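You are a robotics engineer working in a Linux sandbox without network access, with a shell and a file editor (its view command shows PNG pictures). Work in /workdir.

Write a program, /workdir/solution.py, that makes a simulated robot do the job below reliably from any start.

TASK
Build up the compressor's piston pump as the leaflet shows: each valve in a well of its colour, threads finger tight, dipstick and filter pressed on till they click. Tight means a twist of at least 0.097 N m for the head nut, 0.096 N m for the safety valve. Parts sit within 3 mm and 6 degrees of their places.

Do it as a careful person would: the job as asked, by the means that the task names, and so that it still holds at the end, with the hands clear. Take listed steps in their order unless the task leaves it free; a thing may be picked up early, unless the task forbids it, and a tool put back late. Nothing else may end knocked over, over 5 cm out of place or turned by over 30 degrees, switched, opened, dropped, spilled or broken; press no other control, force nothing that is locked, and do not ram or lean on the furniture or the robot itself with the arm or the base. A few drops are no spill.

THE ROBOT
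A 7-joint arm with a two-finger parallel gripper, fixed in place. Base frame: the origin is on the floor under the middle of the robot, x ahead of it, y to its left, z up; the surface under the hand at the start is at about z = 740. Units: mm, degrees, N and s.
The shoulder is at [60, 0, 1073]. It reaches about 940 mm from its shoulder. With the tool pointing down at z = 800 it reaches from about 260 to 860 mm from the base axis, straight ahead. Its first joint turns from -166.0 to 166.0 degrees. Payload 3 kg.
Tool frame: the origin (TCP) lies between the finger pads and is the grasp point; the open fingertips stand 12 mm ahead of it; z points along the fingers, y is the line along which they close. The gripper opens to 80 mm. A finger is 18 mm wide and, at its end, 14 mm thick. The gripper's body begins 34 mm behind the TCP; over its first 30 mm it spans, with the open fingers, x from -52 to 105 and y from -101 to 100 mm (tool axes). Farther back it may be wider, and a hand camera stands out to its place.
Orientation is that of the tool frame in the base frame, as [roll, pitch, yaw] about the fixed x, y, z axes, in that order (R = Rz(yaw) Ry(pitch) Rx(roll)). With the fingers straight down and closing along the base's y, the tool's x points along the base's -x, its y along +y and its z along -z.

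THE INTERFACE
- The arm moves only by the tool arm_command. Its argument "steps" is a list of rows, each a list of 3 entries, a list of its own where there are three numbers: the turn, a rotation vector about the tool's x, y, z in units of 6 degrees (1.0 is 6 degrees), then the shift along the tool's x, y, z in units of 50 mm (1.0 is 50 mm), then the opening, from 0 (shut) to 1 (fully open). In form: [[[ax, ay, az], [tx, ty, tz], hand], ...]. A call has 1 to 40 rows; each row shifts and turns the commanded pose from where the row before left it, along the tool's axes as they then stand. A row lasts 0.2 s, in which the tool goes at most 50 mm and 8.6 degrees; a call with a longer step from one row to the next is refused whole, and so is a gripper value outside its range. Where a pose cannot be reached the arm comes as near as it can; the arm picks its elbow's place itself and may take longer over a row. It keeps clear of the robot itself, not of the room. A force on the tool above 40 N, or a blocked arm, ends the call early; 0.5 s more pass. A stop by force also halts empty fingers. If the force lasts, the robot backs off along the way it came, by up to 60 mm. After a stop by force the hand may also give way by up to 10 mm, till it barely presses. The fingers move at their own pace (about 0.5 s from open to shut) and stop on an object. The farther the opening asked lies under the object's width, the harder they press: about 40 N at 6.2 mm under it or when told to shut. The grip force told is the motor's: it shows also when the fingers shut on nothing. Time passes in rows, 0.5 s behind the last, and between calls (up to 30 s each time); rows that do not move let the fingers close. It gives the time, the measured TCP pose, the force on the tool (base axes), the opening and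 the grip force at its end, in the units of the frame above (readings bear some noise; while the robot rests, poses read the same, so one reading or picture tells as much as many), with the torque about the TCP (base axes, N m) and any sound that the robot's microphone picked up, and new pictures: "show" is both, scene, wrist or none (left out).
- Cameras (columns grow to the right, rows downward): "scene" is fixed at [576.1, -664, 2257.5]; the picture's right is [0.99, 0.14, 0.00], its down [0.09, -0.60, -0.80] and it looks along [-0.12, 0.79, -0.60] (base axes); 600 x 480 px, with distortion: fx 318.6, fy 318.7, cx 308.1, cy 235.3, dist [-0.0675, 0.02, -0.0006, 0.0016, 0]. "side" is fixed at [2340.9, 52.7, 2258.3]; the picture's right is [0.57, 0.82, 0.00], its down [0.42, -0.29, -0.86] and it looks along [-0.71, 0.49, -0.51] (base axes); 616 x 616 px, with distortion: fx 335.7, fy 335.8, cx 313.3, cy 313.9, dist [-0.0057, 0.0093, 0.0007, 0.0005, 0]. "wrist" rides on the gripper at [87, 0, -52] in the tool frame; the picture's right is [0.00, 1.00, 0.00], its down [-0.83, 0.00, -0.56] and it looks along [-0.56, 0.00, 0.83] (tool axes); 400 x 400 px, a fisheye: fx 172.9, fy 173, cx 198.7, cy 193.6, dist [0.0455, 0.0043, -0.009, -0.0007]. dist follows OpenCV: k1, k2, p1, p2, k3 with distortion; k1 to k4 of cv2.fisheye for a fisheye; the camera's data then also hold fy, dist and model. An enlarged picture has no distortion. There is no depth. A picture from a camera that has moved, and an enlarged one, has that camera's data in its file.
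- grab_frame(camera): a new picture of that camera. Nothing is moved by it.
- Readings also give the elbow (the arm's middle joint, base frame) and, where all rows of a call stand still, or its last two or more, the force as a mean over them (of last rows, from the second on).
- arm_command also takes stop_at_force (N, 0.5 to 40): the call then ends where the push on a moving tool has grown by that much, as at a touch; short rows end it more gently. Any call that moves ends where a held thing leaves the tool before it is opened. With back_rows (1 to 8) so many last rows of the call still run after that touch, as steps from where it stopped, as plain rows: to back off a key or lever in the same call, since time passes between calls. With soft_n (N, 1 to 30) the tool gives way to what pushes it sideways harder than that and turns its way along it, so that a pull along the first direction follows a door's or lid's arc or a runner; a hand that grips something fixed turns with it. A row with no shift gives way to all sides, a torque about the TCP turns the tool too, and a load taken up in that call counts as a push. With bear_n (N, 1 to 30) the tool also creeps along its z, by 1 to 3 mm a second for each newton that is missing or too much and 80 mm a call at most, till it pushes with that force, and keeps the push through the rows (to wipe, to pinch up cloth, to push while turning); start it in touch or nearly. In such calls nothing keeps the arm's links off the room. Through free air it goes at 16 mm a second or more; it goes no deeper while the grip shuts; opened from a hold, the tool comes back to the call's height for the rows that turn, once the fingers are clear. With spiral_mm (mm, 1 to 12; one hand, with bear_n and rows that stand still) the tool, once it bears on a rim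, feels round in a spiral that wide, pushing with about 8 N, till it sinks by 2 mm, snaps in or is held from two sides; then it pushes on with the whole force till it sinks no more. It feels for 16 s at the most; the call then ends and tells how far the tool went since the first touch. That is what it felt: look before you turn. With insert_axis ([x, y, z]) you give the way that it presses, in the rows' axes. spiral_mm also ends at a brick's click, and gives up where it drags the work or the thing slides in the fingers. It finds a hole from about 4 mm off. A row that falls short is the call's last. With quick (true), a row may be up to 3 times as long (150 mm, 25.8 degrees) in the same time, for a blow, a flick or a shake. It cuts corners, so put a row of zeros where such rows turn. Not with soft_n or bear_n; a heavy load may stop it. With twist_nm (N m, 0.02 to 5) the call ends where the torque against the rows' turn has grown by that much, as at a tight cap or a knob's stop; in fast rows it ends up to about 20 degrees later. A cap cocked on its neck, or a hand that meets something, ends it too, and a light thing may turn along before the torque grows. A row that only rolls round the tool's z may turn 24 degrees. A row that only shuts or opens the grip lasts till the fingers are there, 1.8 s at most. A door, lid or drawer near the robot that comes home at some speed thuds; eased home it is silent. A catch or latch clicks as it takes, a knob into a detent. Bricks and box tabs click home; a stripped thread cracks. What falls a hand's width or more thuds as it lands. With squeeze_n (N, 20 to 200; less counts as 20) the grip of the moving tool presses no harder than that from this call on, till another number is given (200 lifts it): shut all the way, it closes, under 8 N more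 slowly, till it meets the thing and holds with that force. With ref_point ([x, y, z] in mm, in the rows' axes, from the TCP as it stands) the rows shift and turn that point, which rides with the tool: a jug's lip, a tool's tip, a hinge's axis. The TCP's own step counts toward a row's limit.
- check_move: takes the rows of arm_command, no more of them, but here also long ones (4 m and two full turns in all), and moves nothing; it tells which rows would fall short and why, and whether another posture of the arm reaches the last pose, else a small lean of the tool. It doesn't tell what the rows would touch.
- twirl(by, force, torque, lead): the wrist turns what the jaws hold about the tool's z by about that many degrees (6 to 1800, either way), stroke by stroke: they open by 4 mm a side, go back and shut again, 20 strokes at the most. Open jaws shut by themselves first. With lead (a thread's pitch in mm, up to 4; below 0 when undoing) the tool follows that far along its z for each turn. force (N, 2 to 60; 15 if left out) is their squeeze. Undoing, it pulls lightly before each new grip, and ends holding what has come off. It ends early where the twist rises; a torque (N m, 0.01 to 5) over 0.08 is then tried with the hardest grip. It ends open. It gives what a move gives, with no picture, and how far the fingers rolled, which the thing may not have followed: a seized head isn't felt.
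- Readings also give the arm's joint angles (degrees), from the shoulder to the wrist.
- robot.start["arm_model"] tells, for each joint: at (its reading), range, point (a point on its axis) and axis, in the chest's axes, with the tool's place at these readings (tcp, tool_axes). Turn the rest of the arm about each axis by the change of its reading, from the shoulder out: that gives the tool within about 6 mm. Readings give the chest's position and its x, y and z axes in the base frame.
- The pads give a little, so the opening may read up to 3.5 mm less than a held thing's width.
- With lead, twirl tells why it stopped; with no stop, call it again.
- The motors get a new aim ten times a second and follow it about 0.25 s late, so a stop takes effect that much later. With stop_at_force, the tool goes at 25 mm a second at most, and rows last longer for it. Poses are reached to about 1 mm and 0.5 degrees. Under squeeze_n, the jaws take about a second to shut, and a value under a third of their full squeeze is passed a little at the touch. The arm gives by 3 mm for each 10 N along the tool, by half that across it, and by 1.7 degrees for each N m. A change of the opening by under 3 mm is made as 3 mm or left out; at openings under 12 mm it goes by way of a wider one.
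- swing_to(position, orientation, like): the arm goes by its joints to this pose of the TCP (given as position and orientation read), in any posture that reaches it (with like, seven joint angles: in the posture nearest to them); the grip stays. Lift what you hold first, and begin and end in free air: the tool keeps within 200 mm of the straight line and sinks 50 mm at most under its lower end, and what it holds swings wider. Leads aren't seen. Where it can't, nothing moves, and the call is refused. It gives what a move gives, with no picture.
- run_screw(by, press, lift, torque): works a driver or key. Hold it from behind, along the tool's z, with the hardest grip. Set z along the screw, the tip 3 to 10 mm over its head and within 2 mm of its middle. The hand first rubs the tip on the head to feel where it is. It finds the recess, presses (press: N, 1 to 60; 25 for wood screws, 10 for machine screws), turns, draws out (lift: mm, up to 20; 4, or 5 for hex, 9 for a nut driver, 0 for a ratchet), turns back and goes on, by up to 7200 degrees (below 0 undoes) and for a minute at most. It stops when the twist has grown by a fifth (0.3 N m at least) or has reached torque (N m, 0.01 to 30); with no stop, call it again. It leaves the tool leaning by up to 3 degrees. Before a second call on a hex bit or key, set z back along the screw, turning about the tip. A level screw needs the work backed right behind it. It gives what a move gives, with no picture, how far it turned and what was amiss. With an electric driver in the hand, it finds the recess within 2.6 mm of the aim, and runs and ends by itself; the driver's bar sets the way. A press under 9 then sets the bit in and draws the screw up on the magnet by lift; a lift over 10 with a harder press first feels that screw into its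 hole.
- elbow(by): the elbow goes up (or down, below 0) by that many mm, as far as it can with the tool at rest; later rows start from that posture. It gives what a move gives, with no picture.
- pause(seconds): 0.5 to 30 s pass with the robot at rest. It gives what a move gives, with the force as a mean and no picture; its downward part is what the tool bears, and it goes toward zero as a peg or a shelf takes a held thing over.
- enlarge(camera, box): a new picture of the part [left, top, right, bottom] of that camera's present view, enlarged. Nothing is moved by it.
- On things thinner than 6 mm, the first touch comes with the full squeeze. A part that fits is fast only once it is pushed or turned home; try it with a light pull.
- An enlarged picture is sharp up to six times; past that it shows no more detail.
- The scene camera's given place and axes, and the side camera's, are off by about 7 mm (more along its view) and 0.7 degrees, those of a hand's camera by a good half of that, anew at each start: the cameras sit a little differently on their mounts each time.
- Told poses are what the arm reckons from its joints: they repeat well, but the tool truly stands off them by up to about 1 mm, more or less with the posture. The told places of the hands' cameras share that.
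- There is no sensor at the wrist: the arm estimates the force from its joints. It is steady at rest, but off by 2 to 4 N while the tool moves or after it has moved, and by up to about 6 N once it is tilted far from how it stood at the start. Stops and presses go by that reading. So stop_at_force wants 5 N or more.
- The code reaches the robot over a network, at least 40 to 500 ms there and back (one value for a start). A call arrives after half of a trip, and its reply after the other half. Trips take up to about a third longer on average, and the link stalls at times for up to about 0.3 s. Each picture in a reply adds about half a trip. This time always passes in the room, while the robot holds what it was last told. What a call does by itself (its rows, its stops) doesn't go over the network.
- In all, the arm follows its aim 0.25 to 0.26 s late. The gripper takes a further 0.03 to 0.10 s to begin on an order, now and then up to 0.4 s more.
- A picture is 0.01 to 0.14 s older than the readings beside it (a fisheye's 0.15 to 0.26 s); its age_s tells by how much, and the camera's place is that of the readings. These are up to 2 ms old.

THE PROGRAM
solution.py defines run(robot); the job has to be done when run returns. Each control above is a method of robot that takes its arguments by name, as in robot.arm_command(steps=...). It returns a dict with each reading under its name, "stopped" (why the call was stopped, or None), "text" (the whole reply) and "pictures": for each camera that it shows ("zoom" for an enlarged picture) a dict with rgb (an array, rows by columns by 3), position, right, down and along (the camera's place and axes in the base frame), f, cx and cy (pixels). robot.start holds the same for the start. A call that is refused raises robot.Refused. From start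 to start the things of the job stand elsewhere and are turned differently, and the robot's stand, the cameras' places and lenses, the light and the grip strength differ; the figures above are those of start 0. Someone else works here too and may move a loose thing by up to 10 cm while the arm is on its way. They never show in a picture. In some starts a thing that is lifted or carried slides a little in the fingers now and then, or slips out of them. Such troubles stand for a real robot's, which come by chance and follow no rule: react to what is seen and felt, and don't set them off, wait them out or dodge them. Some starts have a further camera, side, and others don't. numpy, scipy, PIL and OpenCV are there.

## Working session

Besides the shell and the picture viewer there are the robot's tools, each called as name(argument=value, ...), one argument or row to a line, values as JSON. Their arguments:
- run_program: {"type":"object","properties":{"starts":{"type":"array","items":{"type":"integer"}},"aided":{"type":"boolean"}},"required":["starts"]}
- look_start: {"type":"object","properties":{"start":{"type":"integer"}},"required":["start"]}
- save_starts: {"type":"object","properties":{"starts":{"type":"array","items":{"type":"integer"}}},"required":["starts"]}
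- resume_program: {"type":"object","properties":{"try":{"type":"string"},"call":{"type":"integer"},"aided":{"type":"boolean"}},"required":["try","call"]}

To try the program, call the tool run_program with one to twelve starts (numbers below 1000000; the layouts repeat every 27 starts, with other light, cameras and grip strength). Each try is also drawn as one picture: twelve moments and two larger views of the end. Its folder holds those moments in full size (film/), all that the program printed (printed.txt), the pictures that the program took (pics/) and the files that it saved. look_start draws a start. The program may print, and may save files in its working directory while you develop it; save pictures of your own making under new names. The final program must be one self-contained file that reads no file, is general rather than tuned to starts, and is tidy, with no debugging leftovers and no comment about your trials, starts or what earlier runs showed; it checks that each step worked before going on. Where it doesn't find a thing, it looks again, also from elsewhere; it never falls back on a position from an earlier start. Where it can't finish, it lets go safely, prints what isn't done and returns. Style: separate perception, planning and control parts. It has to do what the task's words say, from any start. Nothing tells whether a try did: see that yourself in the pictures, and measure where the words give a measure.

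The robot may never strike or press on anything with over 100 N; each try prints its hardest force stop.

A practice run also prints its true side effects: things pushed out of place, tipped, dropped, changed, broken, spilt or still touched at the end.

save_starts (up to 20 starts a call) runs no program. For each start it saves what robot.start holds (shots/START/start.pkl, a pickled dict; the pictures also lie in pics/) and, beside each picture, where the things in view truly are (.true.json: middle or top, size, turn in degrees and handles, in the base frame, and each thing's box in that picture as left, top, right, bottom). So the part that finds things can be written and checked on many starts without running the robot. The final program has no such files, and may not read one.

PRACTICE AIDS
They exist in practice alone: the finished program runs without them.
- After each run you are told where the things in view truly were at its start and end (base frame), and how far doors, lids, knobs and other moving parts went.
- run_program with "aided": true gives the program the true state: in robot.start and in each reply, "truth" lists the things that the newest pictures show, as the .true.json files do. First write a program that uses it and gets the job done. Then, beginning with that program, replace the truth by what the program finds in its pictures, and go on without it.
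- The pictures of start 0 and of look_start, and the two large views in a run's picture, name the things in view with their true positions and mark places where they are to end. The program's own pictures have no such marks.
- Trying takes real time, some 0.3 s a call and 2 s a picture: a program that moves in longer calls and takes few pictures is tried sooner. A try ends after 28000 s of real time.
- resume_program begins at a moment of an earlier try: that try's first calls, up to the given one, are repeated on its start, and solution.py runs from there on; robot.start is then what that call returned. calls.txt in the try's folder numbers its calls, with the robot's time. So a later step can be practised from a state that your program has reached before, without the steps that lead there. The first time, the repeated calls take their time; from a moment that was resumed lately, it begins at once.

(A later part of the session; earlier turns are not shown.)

```bash
cd /workdir && ls -la . src dev runs | head -120 && cat dev/build.sh && wc -l src/*.py dev/*.py
```

```text
.:
total 72
drwxr-xr-x  9 agent agent  4096 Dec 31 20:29 .
drwxr-xr-x 22 root  root   4096 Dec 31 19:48 ..
drwxr-xr-x  2 agent agent  4096 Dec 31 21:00 dev
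drwxr-xr-x  2 agent agent  4096 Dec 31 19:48 pics
drwxr-xr-x 22 agent agent  4096 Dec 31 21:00 runs
drwxr-xr-x 42 agent agent  4096 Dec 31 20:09 shots
-rw-r--r--  1 agent agent 33412 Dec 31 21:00 solution.py
drwxr-xr-x  2 agent agent  4096 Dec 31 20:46 src
drwxr-xr-x  3 agent agent  4096 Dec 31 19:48 start0
drwxr-xr-x  2 agent agent  4096 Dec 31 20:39 view

dev:
total 120
drwxr-xr-x 2 agent agent 4096 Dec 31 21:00 .
drwxr-xr-x 9 agent agent 4096 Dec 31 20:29 ..
-rw-r--r-- 1 agent agent 3536 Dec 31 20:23 base0.py
-rwxr-xr-x 1 agent agent  194 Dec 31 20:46 build.sh
-rw-r--r-- 1 agent agent  471 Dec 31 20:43 cal2.pkl
-rw-r--r-- 1 agent agent  449 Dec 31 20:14 e1.py
-rw-r--r-- 1 agent agent 1475 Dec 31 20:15 e2.py
-rw-r--r-- 1 agent agent 1354 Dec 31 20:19 e3.py
-rw-r--r-- 1 agent agent 2435 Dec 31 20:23 e4.py
-rw-r--r-- 1 agent agent  942 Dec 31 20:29 e5.py
-rw-r--r-- 1 agent agent 3480 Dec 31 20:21 fit0.py
-rw-r--r-- 1 agent agent 4029 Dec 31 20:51 lib.py
-rw-r--r-- 1 agent agent  344 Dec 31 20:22 m1.npy
-rw-r--r-- 1 agent agent 1265 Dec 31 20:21 m1.py
-rw-r--r-- 1 agent agent  879 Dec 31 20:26 m2.py
-rw-r--r-- 1 agent agent 1510 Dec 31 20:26 m3.py
-rw-r--r-- 1 agent agent  554 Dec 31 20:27 m4.py
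-rw-r--r-- 1 agent agent  741 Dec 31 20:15 mont.py
-rw-r--r-- 1 agent agent  671 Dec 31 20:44 t1.py
-rw-r--r-- 1 agent agent 1976 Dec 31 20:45 t2.py
-rw-r--r-- 1 agent agent 3924 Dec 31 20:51 t3.py
-rw-r--r-- 1 agent agent 1792 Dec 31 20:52 t4.py
-rw-r--r-- 1 agent agent 1529 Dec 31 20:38 tools.py
-rw-r--r-- 1 agent agent  428 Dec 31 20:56 v.py
-rw-r--r-- 1 agent agent 1517 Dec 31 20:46 wrapper.py
-rw-r--r-- 1 agent agent 5527 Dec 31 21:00 x0.py
-rw-r--r-- 1 agent agent 1420 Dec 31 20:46 x1.py
-rw-r--r-- 1 agent agent 2330 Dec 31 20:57 x2.py
-rw-r--r-- 1 agent agent 1113 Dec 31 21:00 x3.py

runs:
total 88
drwxr-xr-x 22 agent agent 4096 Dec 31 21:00 .
drwxr-xr-x  9 agent agent 4096 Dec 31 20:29 ..
drwxr-xr-x  4 agent agent 4096 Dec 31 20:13 003_start2
drwxr-xr-x  4 agent agent 4096 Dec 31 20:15 004_start2
drwxr-xr-x  4 agent agent 4096 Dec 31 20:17 005_start2
drwxr-xr-x  4 agent agent 4096 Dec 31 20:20 006_start2
drwxr-xr-x  4 agent agent 4096 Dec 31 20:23 007_start2
drwxr-xr-x  4 agent agent 4096 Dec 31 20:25 008_start2
drwxr-xr-x  4 agent agent 4096 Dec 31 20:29 009_start0
drwxr-xr-x  4 agent agent 4096 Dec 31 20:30 009_start1
drwxr-xr-x  4 agent agent 4096 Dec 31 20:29 009_start2
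drwxr-xr-x  4 agent agent 4096 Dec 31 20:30 009_start3
drwxr-xr-x  4 agent agent 4096 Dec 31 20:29 009_start4
drwxr-xr-x  4 agent agent 4096 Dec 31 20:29 009_start5
drwxr-xr-x  4 agent agent 4096 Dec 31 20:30 009_start6
drwxr-xr-x  4 agent agent 4096 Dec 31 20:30 009_start7
drwxr-xr-x  4 agent agent 4096 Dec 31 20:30 009_start8
drwxr-xr-x  4 agent agent 4096 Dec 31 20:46 010_start2
drwxr-xr-x  4 agent agent 4096 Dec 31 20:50 011_start2
drwxr-xr-x  4 agent agent 4096 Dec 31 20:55 012_start2
drwxr-xr-x  4 agent agent 4096 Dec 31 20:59 013_start2
drwxr-xr-x  4 agent agent 4096 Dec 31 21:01 014_start2

src:
total 52
drwxr-xr-x 2 agent agent  4096 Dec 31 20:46 .
drwxr-xr-x 9 agent agent  4096 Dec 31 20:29 ..
-rw-r--r-- 1 agent agent  2855 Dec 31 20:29 a_geometry.py
-rw-r--r-- 1 agent agent  5594 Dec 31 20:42 b_shapes.py
-rw-r--r-- 1 agent agent  4652 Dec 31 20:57 c_models.py
-rw-r--r-- 1 agent agent 10728 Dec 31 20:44 d_perception.py
-rw-r--r-- 1 agent agent  1872 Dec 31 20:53 e_planning.py
-rw-r--r-- 1 agent agent  5081 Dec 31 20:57 f_control.py
#!/bin/bash
# build.sh [extra files]: dev build of solution.py
cd /workdir; cat src/*.py "$@" dev/wrapper.py > solution.py; python -c "import ast;ast.parse(open('/workdir/solution.py').read())"
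   92 src/a_geometry.py
  125 src/b_shapes.py
   84 src/c_models.py
  211 src/d_perception.py
   42 src/e_planning.py
  108 src/f_control.py
   68 dev/base0.py
   14 dev/e1.py
   25 dev/e2.py
   21 dev/e3.py
   38 dev/e4.py
   19 dev/e5.py
   56 dev/fit0.py
   62 dev/lib.py
   21 dev/m1.py
   14 dev/m2.py
   26 dev/m3.py
    8 dev/m4.py
   13 dev/mont.py
   14 dev/t1.py
   29 dev/t2.py
   38 dev/t3.py
   22 dev/t4.py
   32 dev/tools.py
    5 dev/v.py
   35 dev/wrapper.py
   76 dev/x0.py
   16 dev/x1.py
   35 dev/x2.py
   17 dev/x3.py
 1366 total
```

```bash
cd /workdir && cat src/a_geometry.py src/b_shapes.py src/c_models.py
```

```text
"""Builds up the compressor's piston pump as its leaflet shows.

The file has five parts: geometry, the models of the parts, perception, planning, control and
the job itself. Lengths are in mm, angles in degrees and forces in N.
"""
from dataclasses import dataclass, field

import cv2
import numpy as np
from scipy.spatial.transform import Rotation

# ======================================================================================
# Geometry
# ======================================================================================

X, Y, Z = np.eye(3)


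def turn(vector):
    """The rotation matrix of a rotation vector in degrees."""
    return Rotation.from_rotvec(vector, degrees=True).as_matrix()


def turn_vector(matrix):
    return Rotation.from_matrix(matrix).as_rotvec(degrees=True)


def unit(vector):
    return vector / np.maximum(np.linalg.norm(vector, axis=-1, keepdims=True), 1e-9)


def heading(angle):
    """The level unit vector at this angle from the base's x."""
    return np.array([np.cos(np.radians(angle)), np.sin(np.radians(angle)), 0.0])


def bearing(vector):
    return np.degrees(np.arctan2(vector[1], vector[0]))


def wrap(angle, period=360.0):
    return (angle + period / 2) % period - period / 2


def swing(start, end):
    """The shortest rotation vector that takes one unit vector to another."""
    normal = np.cross(start, end)
    return unit(normal) * np.degrees(np.arctan2(np.linalg.norm(normal), start @ end))


def fingers_down(azimuth):
    """The tool's axes with the fingers straight down and the hand camera facing that way."""
    return turn(azimuth * Z) @ np.diag([-1.0, 1.0, -1.0])


class Pose:
    """A rigid placement. With @ it places another pose, or points."""

    def __init__(self, position=(0, 0, 0), axes=None):
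        self.p = np.array(position, float)
        self.R = np.eye(3) if axes is None else np.array(axes, float)

    @classmethod
    def level(cls, position, yaw):
        return cls(position, turn(yaw * Z))

    def __matmul__(self, other):
        if isinstance(other, Pose):
            return Pose(self.R @ other.p + self.p, self.R @ other.R)
        return np.asarray(other, float) @ self.R.T + self.p

    def inverse(self):
        return Pose(-self.R.T @ self.p, self.R.T)

    def shifted(self, offset):
        """This pose moved along the axes that it is given in."""
        return Pose(self.p + offset, self.R)

    def nudged(self, step):
        """This pose moved along its own axes (step[:3]) and turned about them (step[3:])."""
        return self @ Pose(step[:3], turn(step[3:]))

    def angle_to(self, other):
        return np.linalg.norm(turn_vector(self.R.T @ other.R))

    @property
    def yaw(self):
        return bearing(self.R[:, 0])

    @property
    def tilt(self):
        return np.degrees(np.arccos(np.clip(self.R[2, 2], -1, 1)))


# ======================================================================================
# Shapes: the room that things take and the edges that they show
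# ======================================================================================

BRIGHT, DARK, EITHER = 1, -1, 0  # how the inside of an edge looks against its outside


class Solid:
    """A box, or the upright cylinder that fills it."""

    def __init__(self, low, high, is_round=False):
        low, high = np.minimum(low, high).astype(float), np.maximum(low, high).astype(float)
        self.middle, self.half, self.is_round = (low + high) / 2, (high - low) / 2, is_round

    def hides(self, points, eye):
        """Tells for each point whether this solid stands between it and the eye."""
        half = np.maximum(self.half - 0.35, 0.05)
        start, ray = points - self.middle, eye - points
        ray = np.where(np.abs(ray) < 1e-9, 1e-9, ray)
        one, other = (-half - start) / ray, (half - start) / ray
        enter, leave = np.minimum(one, other).max(1), np.maximum(one, other).min(1)
        if self.is_round:
            square = (ray[:, :2] ** 2).sum(1)
            nearest = -(ray[:, :2] * start[:, :2]).sum(1) / square
            miss = ((start[:, :2] + nearest[:, None] * ray[:, :2]) ** 2).sum(1)
            chord = np.sqrt(np.maximum(half[0] ** 2 - miss, 0) / square)
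            enter, leave = np.maximum(enter, nearest - chord), np.minimum(leave, nearest + chord)
        return np.maximum(enter, 0) < np.minimum(leave, 1)

    def distance(self, points):
        """How far each point lies outside (above 0) or inside (below 0)."""
        offset = points - self.middle
        gap = np.abs(offset) - self.half
        if self.is_round:
            gap = np.c_[np.hypot(offset[:, 0], offset[:, 1]) - self.half[0], gap[:, 2]]
        return np.linalg.norm(np.maximum(gap, 0), axis=1) + np.minimum(gap.max(1), 0)

    def skin(self, spacing):
        """Points all over the surface."""
        counts = np.ceil(2 * self.half / spacing).astype(int) + 1
        points = np.stack(np.meshgrid(*[np.linspace(-1, 1, n) for n in counts]), -1).reshape(-1, 3)
        points = points[np.abs(points).max(1) == 1]
        if self.is_round:
            points[:, :2] = unit(points[:, :2]) * np.abs(points[:, :2]).max(1, keepdims=True)
        return self.middle + points * self.half


def block(length, width, bottom, top, x=0.0, y=0.0):
    return Solid((x - length / 2, y - width / 2, bottom), (x + length / 2, y + width / 2, top))


def post(radius, bottom, top, x=0.0, y=0.0):
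    return Solid((x - radius, y - radius, bottom), (x + radius, y + radius, top), is_round=True)


def segment(start, end, look=EITHER, spacing=2.0):
    """Samples of a straight edge: rows of point, direction and look. Its inside is to the left."""
    start, end = np.array(start, float), np.array(end, float)
    count = max(3, int(np.linalg.norm(end - start) / spacing))
    along = (np.arange(count)[:, None] + 0.5) / count
    return np.c_[start + along * (end - start), np.tile([*unit(end - start), look], (count, 1))]


def ring(radius, z, look=EITHER, x=0.0, y=0.0):
    """Samples of a level circle."""
    angles = np.linspace(0, 2 * np.pi, int(16 + 2.5 * radius), endpoint=False)
    cos, sin, one = np.cos(angles), np.sin(angles), np.ones_like(angles)
    return np.c_[x + radius * cos, y + radius * sin, z * one, -sin, cos, 0 * one, look * one]


def polygon(corners, z, look=EITHER, cut=0.0, spacing=2.0):
    """Samples of a level polygon's sides, less a cut at each corner."""
    corners = np.c_[corners, np.full(len(corners), z)]
    return np.vstack([segment(a + cut * unit(b - a), b - cut * unit(b - a), look, spacing)
                      for a, b in zip(corners, np.roll(corners, -1, 0))])


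def rectangle(length, width, z, look=EITHER, cut=0.5, x=0.0, y=0.0):
    corners = np.array([(1, 1), (-1, 1), (-1, -1), (1, -1)]) * (length / 2, width / 2) + (x, y)
    return polygon(corners, z, look, cut, spacing=2.5)


def hexagon(across_flats, z, look=EITHER):
    corners = [heading(a)[:2] * across_flats / np.sqrt(3) for a in range(0, 360, 60)]
    return polygon(corners, z, look, cut=0.6, spacing=0.8)


class Shape:
    """Solids, the edges on them, and the posts among them whose flanks show as edges too."""

    def __init__(self, solids, edges=(), flanks=()):
        self.solids, self.flanks = list(solids), list(flanks)
        self.edges = np.vstack([np.zeros((0, 7)), *edges])

    def edges_from(self, eye):
        edges = [self.edges]
        for flank in self.flanks:
            toward = (eye - flank.middle) * (1, 1, 0)
            angle = np.degrees(np.arccos(min(1.0, flank.half[0] / np.linalg.norm(toward))))
            for side in (1, -1):
                middle = flank.middle + flank.half[0] * heading(bearing(toward) + side * angle)
                reach = side * (flank.half[2] - 0.5) * Z
                edges.append(segment(middle - reach, middle + reach, spacing=1.0))
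        return np.vstack(edges)

    def skin(self, spacing):
        return np.vstack([solid.skin(spacing) for solid in self.solids])


@dataclass(eq=False)
class Body:
    """A shape at a place."""
    shape: Shape
    pose: Pose

    def hides(self, points, eye):
        local = self.pose.inverse()
        points, eye = local @ points, local @ eye
        return np.any([solid.hides(points, eye) for solid in self.shape.solids], axis=0)

    def distance(self, points):
        points = self.pose.inverse() @ points
        return np.min([solid.distance(points) for solid in self.shape.solids], axis=0)


# ======================================================================================
# Models: the hand, the pump and its parts
# ======================================================================================

FINGERTIP = 12.0  # how far the fingertips stand ahead of the TCP
FULL_OPENING = 80.0



def hand_shape(opening):
    """The hand in the tool's frame. Its edges are those of the dark pads on the light fingers."""
    solids = [Solid((-21, -101, -34), (21, 101, -64)), Solid((-32, -103, -64), (32, 103, -112)),
              Solid((-52, -17, -43), (-21, 17, -88)), post(48, -230, -112)]
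    edges = []
    for side in (1, -1):
        def across(y):
            return side * (opening / 2 + y)
        solids += [Solid((-9, across(0), -6), (9, across(14), FINGERTIP)),
                   Solid((-10, across(8.5), -15), (10, across(20), -6)),
                   Solid((-10.5, across(12), -34), (10.5, across(26), -15))]
        for start, end, look in (((8.75, across(9.37), -5), (8.75, across(9.37), 9), DARK),
                                 ((-6.7, across(8.2), -6), (5.7, across(8.2), -6), DARK),
                                 ((8.75, across(8.4), -6), (8.75, across(2), -6), EITHER),
                                 ((-8.8, across(1), -6), (-8.8, across(7.4), -6), EITHER),
                                 ((8.75, across(13), 9.05), (8.75, across(1), 9.05), EITHER)):
            edges.append(segment(*(start, end)[::side], look, spacing=0.8))
    return Shape(solids, edges)


CAMERA_SOLIDS = [Solid((74, -15, -46), (114, 15, -86)), Solid((28, -15, -68), (90, 15, -104))]

# The pump's frame: the origin is the middle of the deck, x points at the dipstick's hole.
# A part's frame has the pump's axes when it is fitted, and its origin in its underside.
DECK_HEIGHT = 112.0
STUDS = [(56.0, -19.0), (-51.0, 19.0), (-56.0, -19.0), (51.0, 19.0)]
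STUD_TOP = 48.8
OIL_HOLE = (97.3, 0.0, -56.7)
WELLS = [(x, y) for y in (12.5, -12.5) for x in (20.0, -20.0)]
BOSS, SPIGOT = 24.0, -18.0


def slab(height, edges, solids=()):
    """One of the layers that go over the four studs."""
    holes = [ring(4.3, height, DARK, x, y) for x, y in STUDS]
    return Shape([block(132, 56, 0, height), *solids],
                 [rectangle(132.2, 56.3, height, cut=9), *holes, *edges])


def turned(posts, edges, solids=()):
    """A part made of posts, given as radius, bottom and top, one upon the other."""
    posts = [post(*sizes) for sizes in posts]
    return Shape([*posts, *solids], edges, flanks=posts)


PUMP = Shape(
    [block(132, 56, -6, -0.7), block(136, 62, -45, -6), block(164, 76, -105.5, -45),
     block(246, 126, -DECK_HEIGHT, -105.5), block(36, 44, -105.5, OIL_HOLE[2], x=94.5),
     block(40, 76, -105.5, -30, x=-102),
     *[post(4, 0, STUD_TOP - 1.3, x, y) for x, y in STUDS]],
    [rectangle(132.2, 56.3, -0.7, cut=10), ring(5.9, OIL_HOLE[2], DARK, x=OIL_HOLE[0]),
     *[ring(17.9, -0.7, DARK, x) for x in (-20, 20)],
     *[ring(2.7, STUD_TOP, EITHER, x, y) for x, y in STUDS]])
COPPER_GASKET = slab(1.5, [ring(17.7, 1.5, EITHER, x) for x in (-20, 20)])
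HEAD_GASKET = slab(1.5, [rectangle(67.5, 22.3, 1.5, EITHER, 2, y=y) for y in (-12.7, 12.7)])
VALVE_PLATE = slab(10, [*[ring(11, 10, DARK, x, y) for x, y in WELLS],
                        *[rectangle(9.8, 11.8, 10, EITHER, 1, 1.9 * x, y) for x, y in WELLS]])
HEAD = slab(26, [ring(9.6, 39, EITHER, BOSS), ring(5.25, 39, DARK, BOSS), ring(4.1, 54, DARK, SPIGOT)],
            [post(9.6, 26, 39, BOSS), post(12.6, 26, 38, SPIGOT), post(6.8, 38, 54, SPIGOT)])
VALVE = turned([(10, 0, 5.8), (8.5, 5.8, 13.5)],
               [ring(10, 0), ring(10, 5.8), ring(8.5, 5.8), ring(8.5, 13.5), ring(2.65, 15.05)])
NUT = Shape([post(6.5, 0, 10)], [hexagon(12.7, 0), hexagon(12.15, 10), ring(4.3, 10, DARK)])
SAFETY_VALVE = turned([(6.45, 22, 37.8), (3.4, 37.8, 43.5)],
                      [hexagon(17, 10), hexagon(17, 21.8), ring(6.45, 37.8), ring(3.3, 44)],
                      [post(5, 0, 10), post(8.5, 10, 21.8)])
DIPSTICK = turned([(1.85, -35, -11), (5.15, -7.5, 0), (10, 0, 4.1), (7, 4.1, 38)],
                  [ring(1, -35.8), ring(3, -10.8), ring(10, 0), ring(10, 4.1), ring(7, 38), ring(5.1, 40)])
FILTER_BASE = Shape([post(25, 0, 4.3), post(21.9, 4.3, 10.7), post(9, 4.3, 18)],
                    [ring(25, 0), ring(25, 4.3), ring(21.9, 10.7), ring(20, 10.7, DARK),
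                     ring(9, 18, BRIGHT), ring(7.2, 18, DARK)])
ELEMENT = Shape([post(18, 0, 22)], [ring(18, 0), ring(18, 22, BRIGHT), ring(10.65, 22, DARK)])
COVER = turned([(24.9, 0, 28)],
               [ring(24.8, 0), ring(25, 28), ring(16, 28.3, BRIGHT), ring(11.8, 28.3, DARK)])
```

```bash
cd /workdir && cat src/d_perception.py src/e_planning.py src/f_control.py
```

```text
# ======================================================================================
# Perception
# ======================================================================================

class Picture:
    """An undistorted picture from the hand camera, with the hand as it stood then."""

    def __init__(self, data, tool, mount, opening):
        self.rgb = data["rgb"]
        self.focal, self.centre = data["f"], np.array([data["cx"], data["cy"]])
        self.tool, self.camera = tool, tool @ mount
        self.hand = Body(hand_shape(opening), tool)
        self.smooth = cv2.GaussianBlur(self.rgb.astype(np.float32), (0, 0), 0.7)

    def pixels(self, points):
        """Where points that are given in the camera's frame show."""
        return self.focal * points[..., :2] / np.maximum(points[..., 2:], 1.0) + self.centre

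    def project(self, points):
        return self.pixels(self.camera.inverse() @ points)

    def contains(self, pixels, margin=3):
        size = np.array(self.rgb.shape[1::-1])
        return np.all((pixels > margin) & (pixels < size - 1 - margin), axis=-1)

    def shows(self, points, bodies=()):
        """Tells for each point whether it is in view, past the hand and these bodies."""
        seen = self.contains(self.project(points))
        is_hand = any(body.shape is self.hand.shape for body in bodies)
        for body in bodies if is_hand else (self.hand, *bodies):
            seen &= ~body.hides(points, self.camera.p)
        return seen

    def on_level(self, pixels, z):
        """The points at this height that show at these pixels."""
        rays = np.c_[(pixels - self.centre) / self.focal, np.ones(len(pixels))] @ self.camera.R.T
        return self.camera.p + rays * (z - self.camera.p[2]) / np.minimum(rays[:, 2:], -1e-3)


def sample(image, pixels):
    """An image's values at a table of pixels."""
    pixels = pixels.astype(np.float32)
    return cv2.remap(image, pixels[..., 0], pixels[..., 1], cv2.INTER_LINEAR,
                     borderMode=cv2.BORDER_REPLICATE)


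class Sight:
    """The edges of one body that one picture should show, and where it does show them.

    The edges are kept in a frame that moves with the body; placements are that frame's.
    """

    def __init__(self, picture, body, others=(), frame=None):
        self.picture = picture
        edges = body.shape.edges_from(body.pose.inverse() @ picture.camera.p)
        edges = edges[picture.shows(body.pose @ edges[:, :3], [body, *others])]
        inner = Pose() if frame is None else frame.inverse() @ body.pose
        self.edges = np.c_[inner @ edges[:, :3], edges[:, 3:6] @ inner.R.T, edges[:, 6]]
        self.found = np.zeros(len(edges), bool)
        self.spots = self.normals = np.zeros((len(edges), 2))
        self.reach = 0.0

    def trace(self, placement):
        """The edges' pixels and inward normals, for a body so placed in the camera's frame."""
        pixels = self.picture.pixels(placement @ self.edges[:, :3])
        ahead = self.picture.pixels(placement @ (self.edges[:, :3] + 0.1 * self.edges[:, 3:6]))
        return pixels, unit(ahead - pixels)[:, ::-1] * (1, -1)

    def scores(self, placement, steps, slack):
        """How well the edges match, to within a slack in mm, after each of these nudges."""
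        turns = placement.R @ turn(steps[:, 3:])
        edges = self.edges[::1 + len(self.edges) // 150]
        points = np.einsum("hij,nj->hni", turns, edges[:, :3]) + (placement @ steps[:, None, :3])
        pixels = self.picture.pixels(points)
        ahead = self.picture.pixels(points + np.einsum("hij,nj->hni", turns, edges[:, 3:6]))
        width = max(1.5, slack * self.picture.focal / np.median(points[..., 2]))
        across = width * unit(ahead - pixels)[..., ::-1] * (1, -1)
        step = (sample(self.picture.smooth, pixels + across)
                - sample(self.picture.smooth, pixels - across))
        strength = np.sqrt((step ** 2).mean(2)) * (step.sum(2) * edges[:, 6] >= 0)
        return (strength ** 2 / (strength ** 2 + 15 ** 2) * self.picture.contains(pixels)).mean(1)

    def search(self, placement, reach):
        """Looks across each edge, this many mm each way, for a step in colour."""
        pixels, self.normals = self.trace(placement)
        depth = np.median((placement @ self.edges[:, :3])[:, 2])
        self.reach = float(np.clip(reach * self.picture.focal / depth, 2.5, 30))
        offsets = np.arange(-self.reach, self.reach + 0.1, 0.5)
        lines = pixels[:, None] + offsets[:, None] * self.normals[:, None]
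        beside = self.normals[:, None, ::-1] * (1, -1)
        profiles = np.mean([sample(self.picture.smooth, lines + k * beside) for k in (-1, 0, 1)], 0)
        steps, offsets = profiles[:, 2:] - profiles[:, :-2], offsets[1:-1]
        strength = np.sqrt((steps ** 2).mean(2)) * (steps.sum(2) * self.edges[:, 6:] >= 0)
        before, here, after = strength[:, :-2], strength[:, 1:-1], strength[:, 2:]
        peaks = here * ((here >= before) & (here >= after))
        best = np.argmax(np.sqrt(peaks) * np.exp(-(offsets[1:-1] / self.reach) ** 2), axis=1)
        before, here, after, peak = (a[np.arange(len(best)), best]
                                     for a in (before, here, after, peaks))
        fine = np.clip((before - after) / np.minimum(before - 2 * here + after, -1e-6), -2, 2) / 4
        self.spots = pixels + (offsets[best + 1] + fine)[:, None] * self.normals
        self.found = (peak > 2.5) & self.picture.contains(self.spots)

    def errors(self, placement):
        """How many pixels each edge lies off the step that was found for it."""
        pixels = self.picture.pixels(placement @ self.edges[:, :3])
        return ((pixels - self.spots) * self.normals).sum(1)[self.found]


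def fit_edges(sights, placements, spread, reaches):
    """Finds the numbers for which placements(numbers) lays each sight's edges on its picture.

    The numbers are expected within about the spread of zero; a spread of zero fixes one.
    Returns them, and for each sight the share of its edges that then agree with the picture.
    """
    spread = np.array(spread, float)
    free, numbers = np.flatnonzero(spread), np.zeros(len(spread))
    used = [i for i, sight in enumerate(sights) if len(sight.edges) > 5]
    if not used:
        return numbers, np.zeros(len(sights))

    def errors(values):
        placed = placements(values)
        return np.concatenate([sights[i].errors(placed[i]) for i in used])

    for reach in reaches:
        placed = placements(numbers)
        for i in used:
            sights[i].search(placed[i], reach)
        scale = np.concatenate([np.full(sights[i].found.sum(), max(0.6, sights[i].reach / 5))
                                for i in used])
        now = errors(numbers)
        slopes = np.array([errors(numbers + 0.01 * step) - now
                           for step in np.eye(len(spread))[free]]).T / 0.01
        change, prior = np.zeros(len(free)), 1 / spread[free] ** 2
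        for _ in range(6):
            weighted = slopes.T / (1 + ((now + slopes @ change) / scale) ** 2) / (4 * scale) ** 2
            change = -np.linalg.solve(weighted @ slopes + np.diag(prior),
                                      weighted @ now + prior * numbers[free])
        numbers[free] += change
    agreement = np.zeros(len(sights))
    for i in used:
        off = np.abs(sights[i].errors(placements(numbers)[i]))
        agreement[i] = (off < max(1.0, sights[i].reach / 3)).sum() / len(sights[i].edges)
    return numbers, agreement


def refine(body, pictures, spread, others=(), frame=None):
    """Moves a body a little, along and about a frame's axes or its own, to match the pictures.

    Returns its pose and the share of its edges that agree.
    """
    frame = frame or body.pose
    inner = frame.inverse() @ body.pose
    for reaches in ((3, 2, 1.2), (0.8, 0.5)):
        sights = [Sight(picture, Body(body.shape, frame @ inner), others, frame)
                  for picture in pictures]
        views = [picture.camera.inverse() @ frame for picture in pictures]
        step, agreement = fit_edges(sights, lambda s: [view.nudged(s) for view in views],
                                    spread, reaches)
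        frame = frame.nudged(step)
    return frame @ inner, np.average(agreement, weights=[len(s.edges) + 1e-9 for s in sights])


def locate(body, pictures, spread, others=(), frame=None, slack=1.2):
    """Like refine, for a body that may be anywhere within the spread."""
    frame = frame or body.pose
    sights = [Sight(picture, body, others, frame) for picture in pictures]
    sights = [sight for sight in sights if len(sight.edges) > 5]
    if not sights:
        return body.pose, 0.0
    steps = np.random.default_rng(0).uniform(-1, 1, (3000, 6)) * spread
    steps[0], steps[1:500] = 0, steps[1:500] / 3
    scores = sum(sight.scores(sight.picture.camera.inverse() @ frame, steps, slack)
                 for sight in sights)
    fits = []
    for _ in range(4):
        step = steps[np.argmax(scores)]
        scores[np.all(np.abs(steps - step) <= np.array(spread) / 4, axis=1)] = 0
        moved = frame.nudged(step)
        guess = Body(body.shape, moved @ frame.inverse() @ body.pose)
        fits.append(refine(guess, pictures, spread, others, moved))
    return max(fits, key=lambda fit: fit[1])


def rough_mount(picture):
    """Where the hand camera sits, to about a millimetre, from a picture of the fingers."""
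    hand, agreement = locate(picture.hand, [picture], (9, 9, 24, 0, 0, 0), frame=picture.camera)
    return hand.inverse() @ picture.camera, agreement


def calibrate(mount, pump, finger_pictures, pump_pictures):
    """Finds how the hand camera truly sits, and the pump's pose, from pictures of both."""
    for reaches in ((3, 2, 2), (2, 1.2, 0.7, 0.5, 0.5)):
        for picture in finger_pictures + pump_pictures:
            picture.camera = picture.tool @ mount
        sights = [Sight(picture, Body(PUMP, pump)) for picture in pump_pictures]
        sights += [Sight(picture, picture.hand) for picture in finger_pictures]

        def placements(numbers):
            camera, placed = mount.nudged(numbers[:6]), pump.nudged(numbers[6:12])
            sags = numbers[12:].reshape(-1, 3)
            return ([(picture.tool.shifted(sag) @ camera).inverse() @ placed
                     for picture, sag in zip(pump_pictures, sags)]
                    + [camera.inverse()] * len(finger_pictures))

        spread = [6, 6, 6, 1, 1, 1, 8, 8, 8, 0, 0, 4] + [0.3] * 3 * len(pump_pictures)
        numbers, agreement = fit_edges(sights, placements, spread, reaches)
        mount, pump = mount.nudged(numbers[:6]), pump.nudged(numbers[6:12])
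    return mount, pump, agreement


# ======================================================================================
# Planning
# ======================================================================================

SHOULDER = np.array([60.0, 0.0, 1073.0])
TRAVEL_HEIGHT = 1020.0
TRAVEL_RADII = (380.0, 680.0)
EASY_TWIST = 52.0  # the middle of the wrist's range, as a twist against the arm's bearing


def to_polar(tool):
    """A tool pose as bearing, radius, height, twist and lean, all as seen from the shoulder."""
    angle = bearing(tool.p - SHOULDER)
    axes = turn(-angle * Z) @ tool.R
    lean = swing(-Z, axes[:, 2])
    twist = wrap(bearing(-turn(-lean) @ axes[:, 0]) - EASY_TWIST) + EASY_TWIST
    return np.array([angle, np.hypot(*(tool.p - SHOULDER)[:2]), tool.p[2], twist, *lean[:2]])


def from_polar(polar):
    angle, radius, height, twist, *lean = polar
    position = SHOULDER * (1, 1, 0) + radius * heading(angle) + height * Z
    return Pose(position, turn(angle * Z) @ turn([*lean, 0]) @ fingers_down(twist))


def route(start, goal):
    """Poses that lead up, round the shoulder and down again to the goal."""
    first, last = to_polar(start), to_polar(goal)
    aloft = [first.copy(), last.copy()]
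    for polar in aloft:
        polar[1:3] = np.clip(polar[1], *TRAVEL_RADII), max(polar[2], TRAVEL_HEIGHT)
    lifted = [np.r_[end[0], min(end[1], 765), top[2], end[3:]] for end, top in zip((first, last), aloft)]
    corners = [first, lifted[0], *aloft, lifted[1], last]
    poses = []
    for a, b in zip(corners, corners[1:]):
        change = np.abs(b - a)
        count = int(np.ceil(max(np.hypot(change[0] * max(a[1], b[1]) / 57, np.hypot(*change[1:3])) / 39,
                                (change[0] + np.linalg.norm(change[3:])) / 7.9) - 0.02))
        poses += [from_polar(a + (b - a) * (k + 1) / count) for k in range(count)]
    return poses[:-1] + [goal]


# ======================================================================================
# Control
# ======================================================================================

class Trouble(Exception):
    """A step did not go as planned."""


def rows_through(start, poses, opening, step=40.0, degrees=8.0):
    """The rows of arm_command that take the tool straight from one pose to the next."""
    rows = []
    for goal in poses:
        rotation = turn_vector(start.R.T @ goal.R)
        count = max(1, int(np.ceil(max(np.linalg.norm(goal.p - start.p) / step,
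                                       np.linalg.norm(rotation) / degrees))))
        for k in range(count):
            shift = (start.R @ turn(rotation * k / count)).T @ (goal.p - start.p) / count
            rows.append([(rotation / count / 6).tolist(), (shift / 50).tolist(),
                         float(opening / FULL_OPENING)])
        start = goal
    return rows


class Arm:
    """Moves the tool and the fingers, and keeps the latest readings."""

    def __init__(self, robot):
        self.robot = robot
        self.read(robot.start)
        self.aim = self.pose
        self.opening_aim = FULL_OPENING

    def read(self, reply):
        self.reply = reply
        axes = Rotation.from_euler("xyz", reply["orientation"], degrees=True).as_matrix()
        self.pose = Pose(reply["position"], axes)
        self.opening = reply["opening"]
        self.force = np.array(reply["ft_force"])

    def follow(self, poses, step=40.0, degrees=8.0, rest=0, **options):
        """Goes through these poses. Returns why it was stopped, or None."""
        rows = rows_through(self.aim, [*poses] + [poses[-1]] * rest, self.opening_aim, step, degrees)
        for first in range(0, len(rows), 40):
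            self.read(self.robot.arm_command(steps=rows[first:first + 40], show="none", **options))
            if self.reply["stopped"]:
                self.aim = self.pose
                return self.reply["stopped"]
        miss, twist = np.linalg.norm(self.pose.p - poses[-1].p), self.pose.angle_to(poses[-1])
        pressing = any(option in options for option in ("bear_n", "soft_n", "stop_at_force"))
        gave_way = "bear_n" in options or "soft_n" in options
        lost = rest and not pressing and (miss > 2.2 or twist > 1.2)
        self.aim = self.pose if gave_way or lost or miss > 12 or twist > 5 else poses[-1]
        return "it fell short" if not gave_way and (miss > 12 or twist > 5) else None

    def move(self, *poses, **options):
        stopped = self.follow(poses, **options)
        if stopped:
            raise Trouble(f"the arm stopped: {stopped}")

    def travel(self, goal):
        self.move(*route(self.aim, goal), rest=2)

    def aim_for(self, goal, now=None):
        """The aim that brings the tool to the goal, given by how much it stands off its aim now."""
        now = now or self.pose
        return Pose(goal.p + self.aim.p - now.p, self.aim.R @ now.R.T @ goal.R)

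    def set_opening(self, width, squeeze=200):
        self.opening_aim = min(width, FULL_OPENING)
        self.follow([self.aim], rest=2, squeeze_n=squeeze)


class Eye:
    """Takes pictures with the hand camera."""

    def __init__(self, robot, arm):
        self.robot, self.arm = robot, arm
        self.lens = robot.start["pictures"]["wrist"]
        self.told_mounts = [arm.pose.inverse() @ self.told_pose(self.lens)]
        self.mount = self.told_mounts[0]

    @staticmethod
    def told_pose(data):
        axes = np.array([data["right"], data["down"], data["along"]]).T
        return Pose(data["position"], Rotation.from_matrix(axes).as_matrix())

    def look(self, points, margin=6.0):
        """An enlarged picture of these points, with a margin in pixels of the plain picture."""
        rays = (self.arm.pose @ self.mount).inverse() @ np.atleast_2d(points)
        angle = np.arctan2(np.linalg.norm(rays[:, :2], axis=1), rays[:, 2])
        angle = angle * (1 + sum(k * angle ** (2 * n + 2) for n, k in enumerate(self.lens["dist"])))
        centre = np.array([self.lens["cx"], self.lens["cy"]])
        pixels = np.clip(self.lens["f"] * angle[:, None] * unit(rays[:, :2]), -140, 140) + centre
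        half = np.clip(np.ptp(pixels, axis=0).max() / 2 + margin, 28, 110)
        middle = np.clip((pixels.min(0) + pixels.max(0)) / 2, centre - 150 + half, centre + 150 - half)
        return self.zoom(np.r_[middle - half, middle + half])

    def zoom(self, box):
        data = self.robot.enlarge(camera="wrist", box=[float(b) for b in box])["pictures"]["zoom"]
        told = self.told_pose(data)
        if len(self.told_mounts) < 12:
            self.told_mounts.append(self.arm.pose.inverse() @ told)
        axes = Rotation.from_matrix([mount.R for mount in self.told_mounts]).mean().as_matrix()
        told_mount = Pose(np.mean([mount.p for mount in self.told_mounts], axis=0), axes)
        opening = self.arm.opening if self.arm.opening < FULL_OPENING - 1 else FULL_OPENING - 0.1
        return Picture(data, told @ told_mount.inverse(), self.mount, opening)
```

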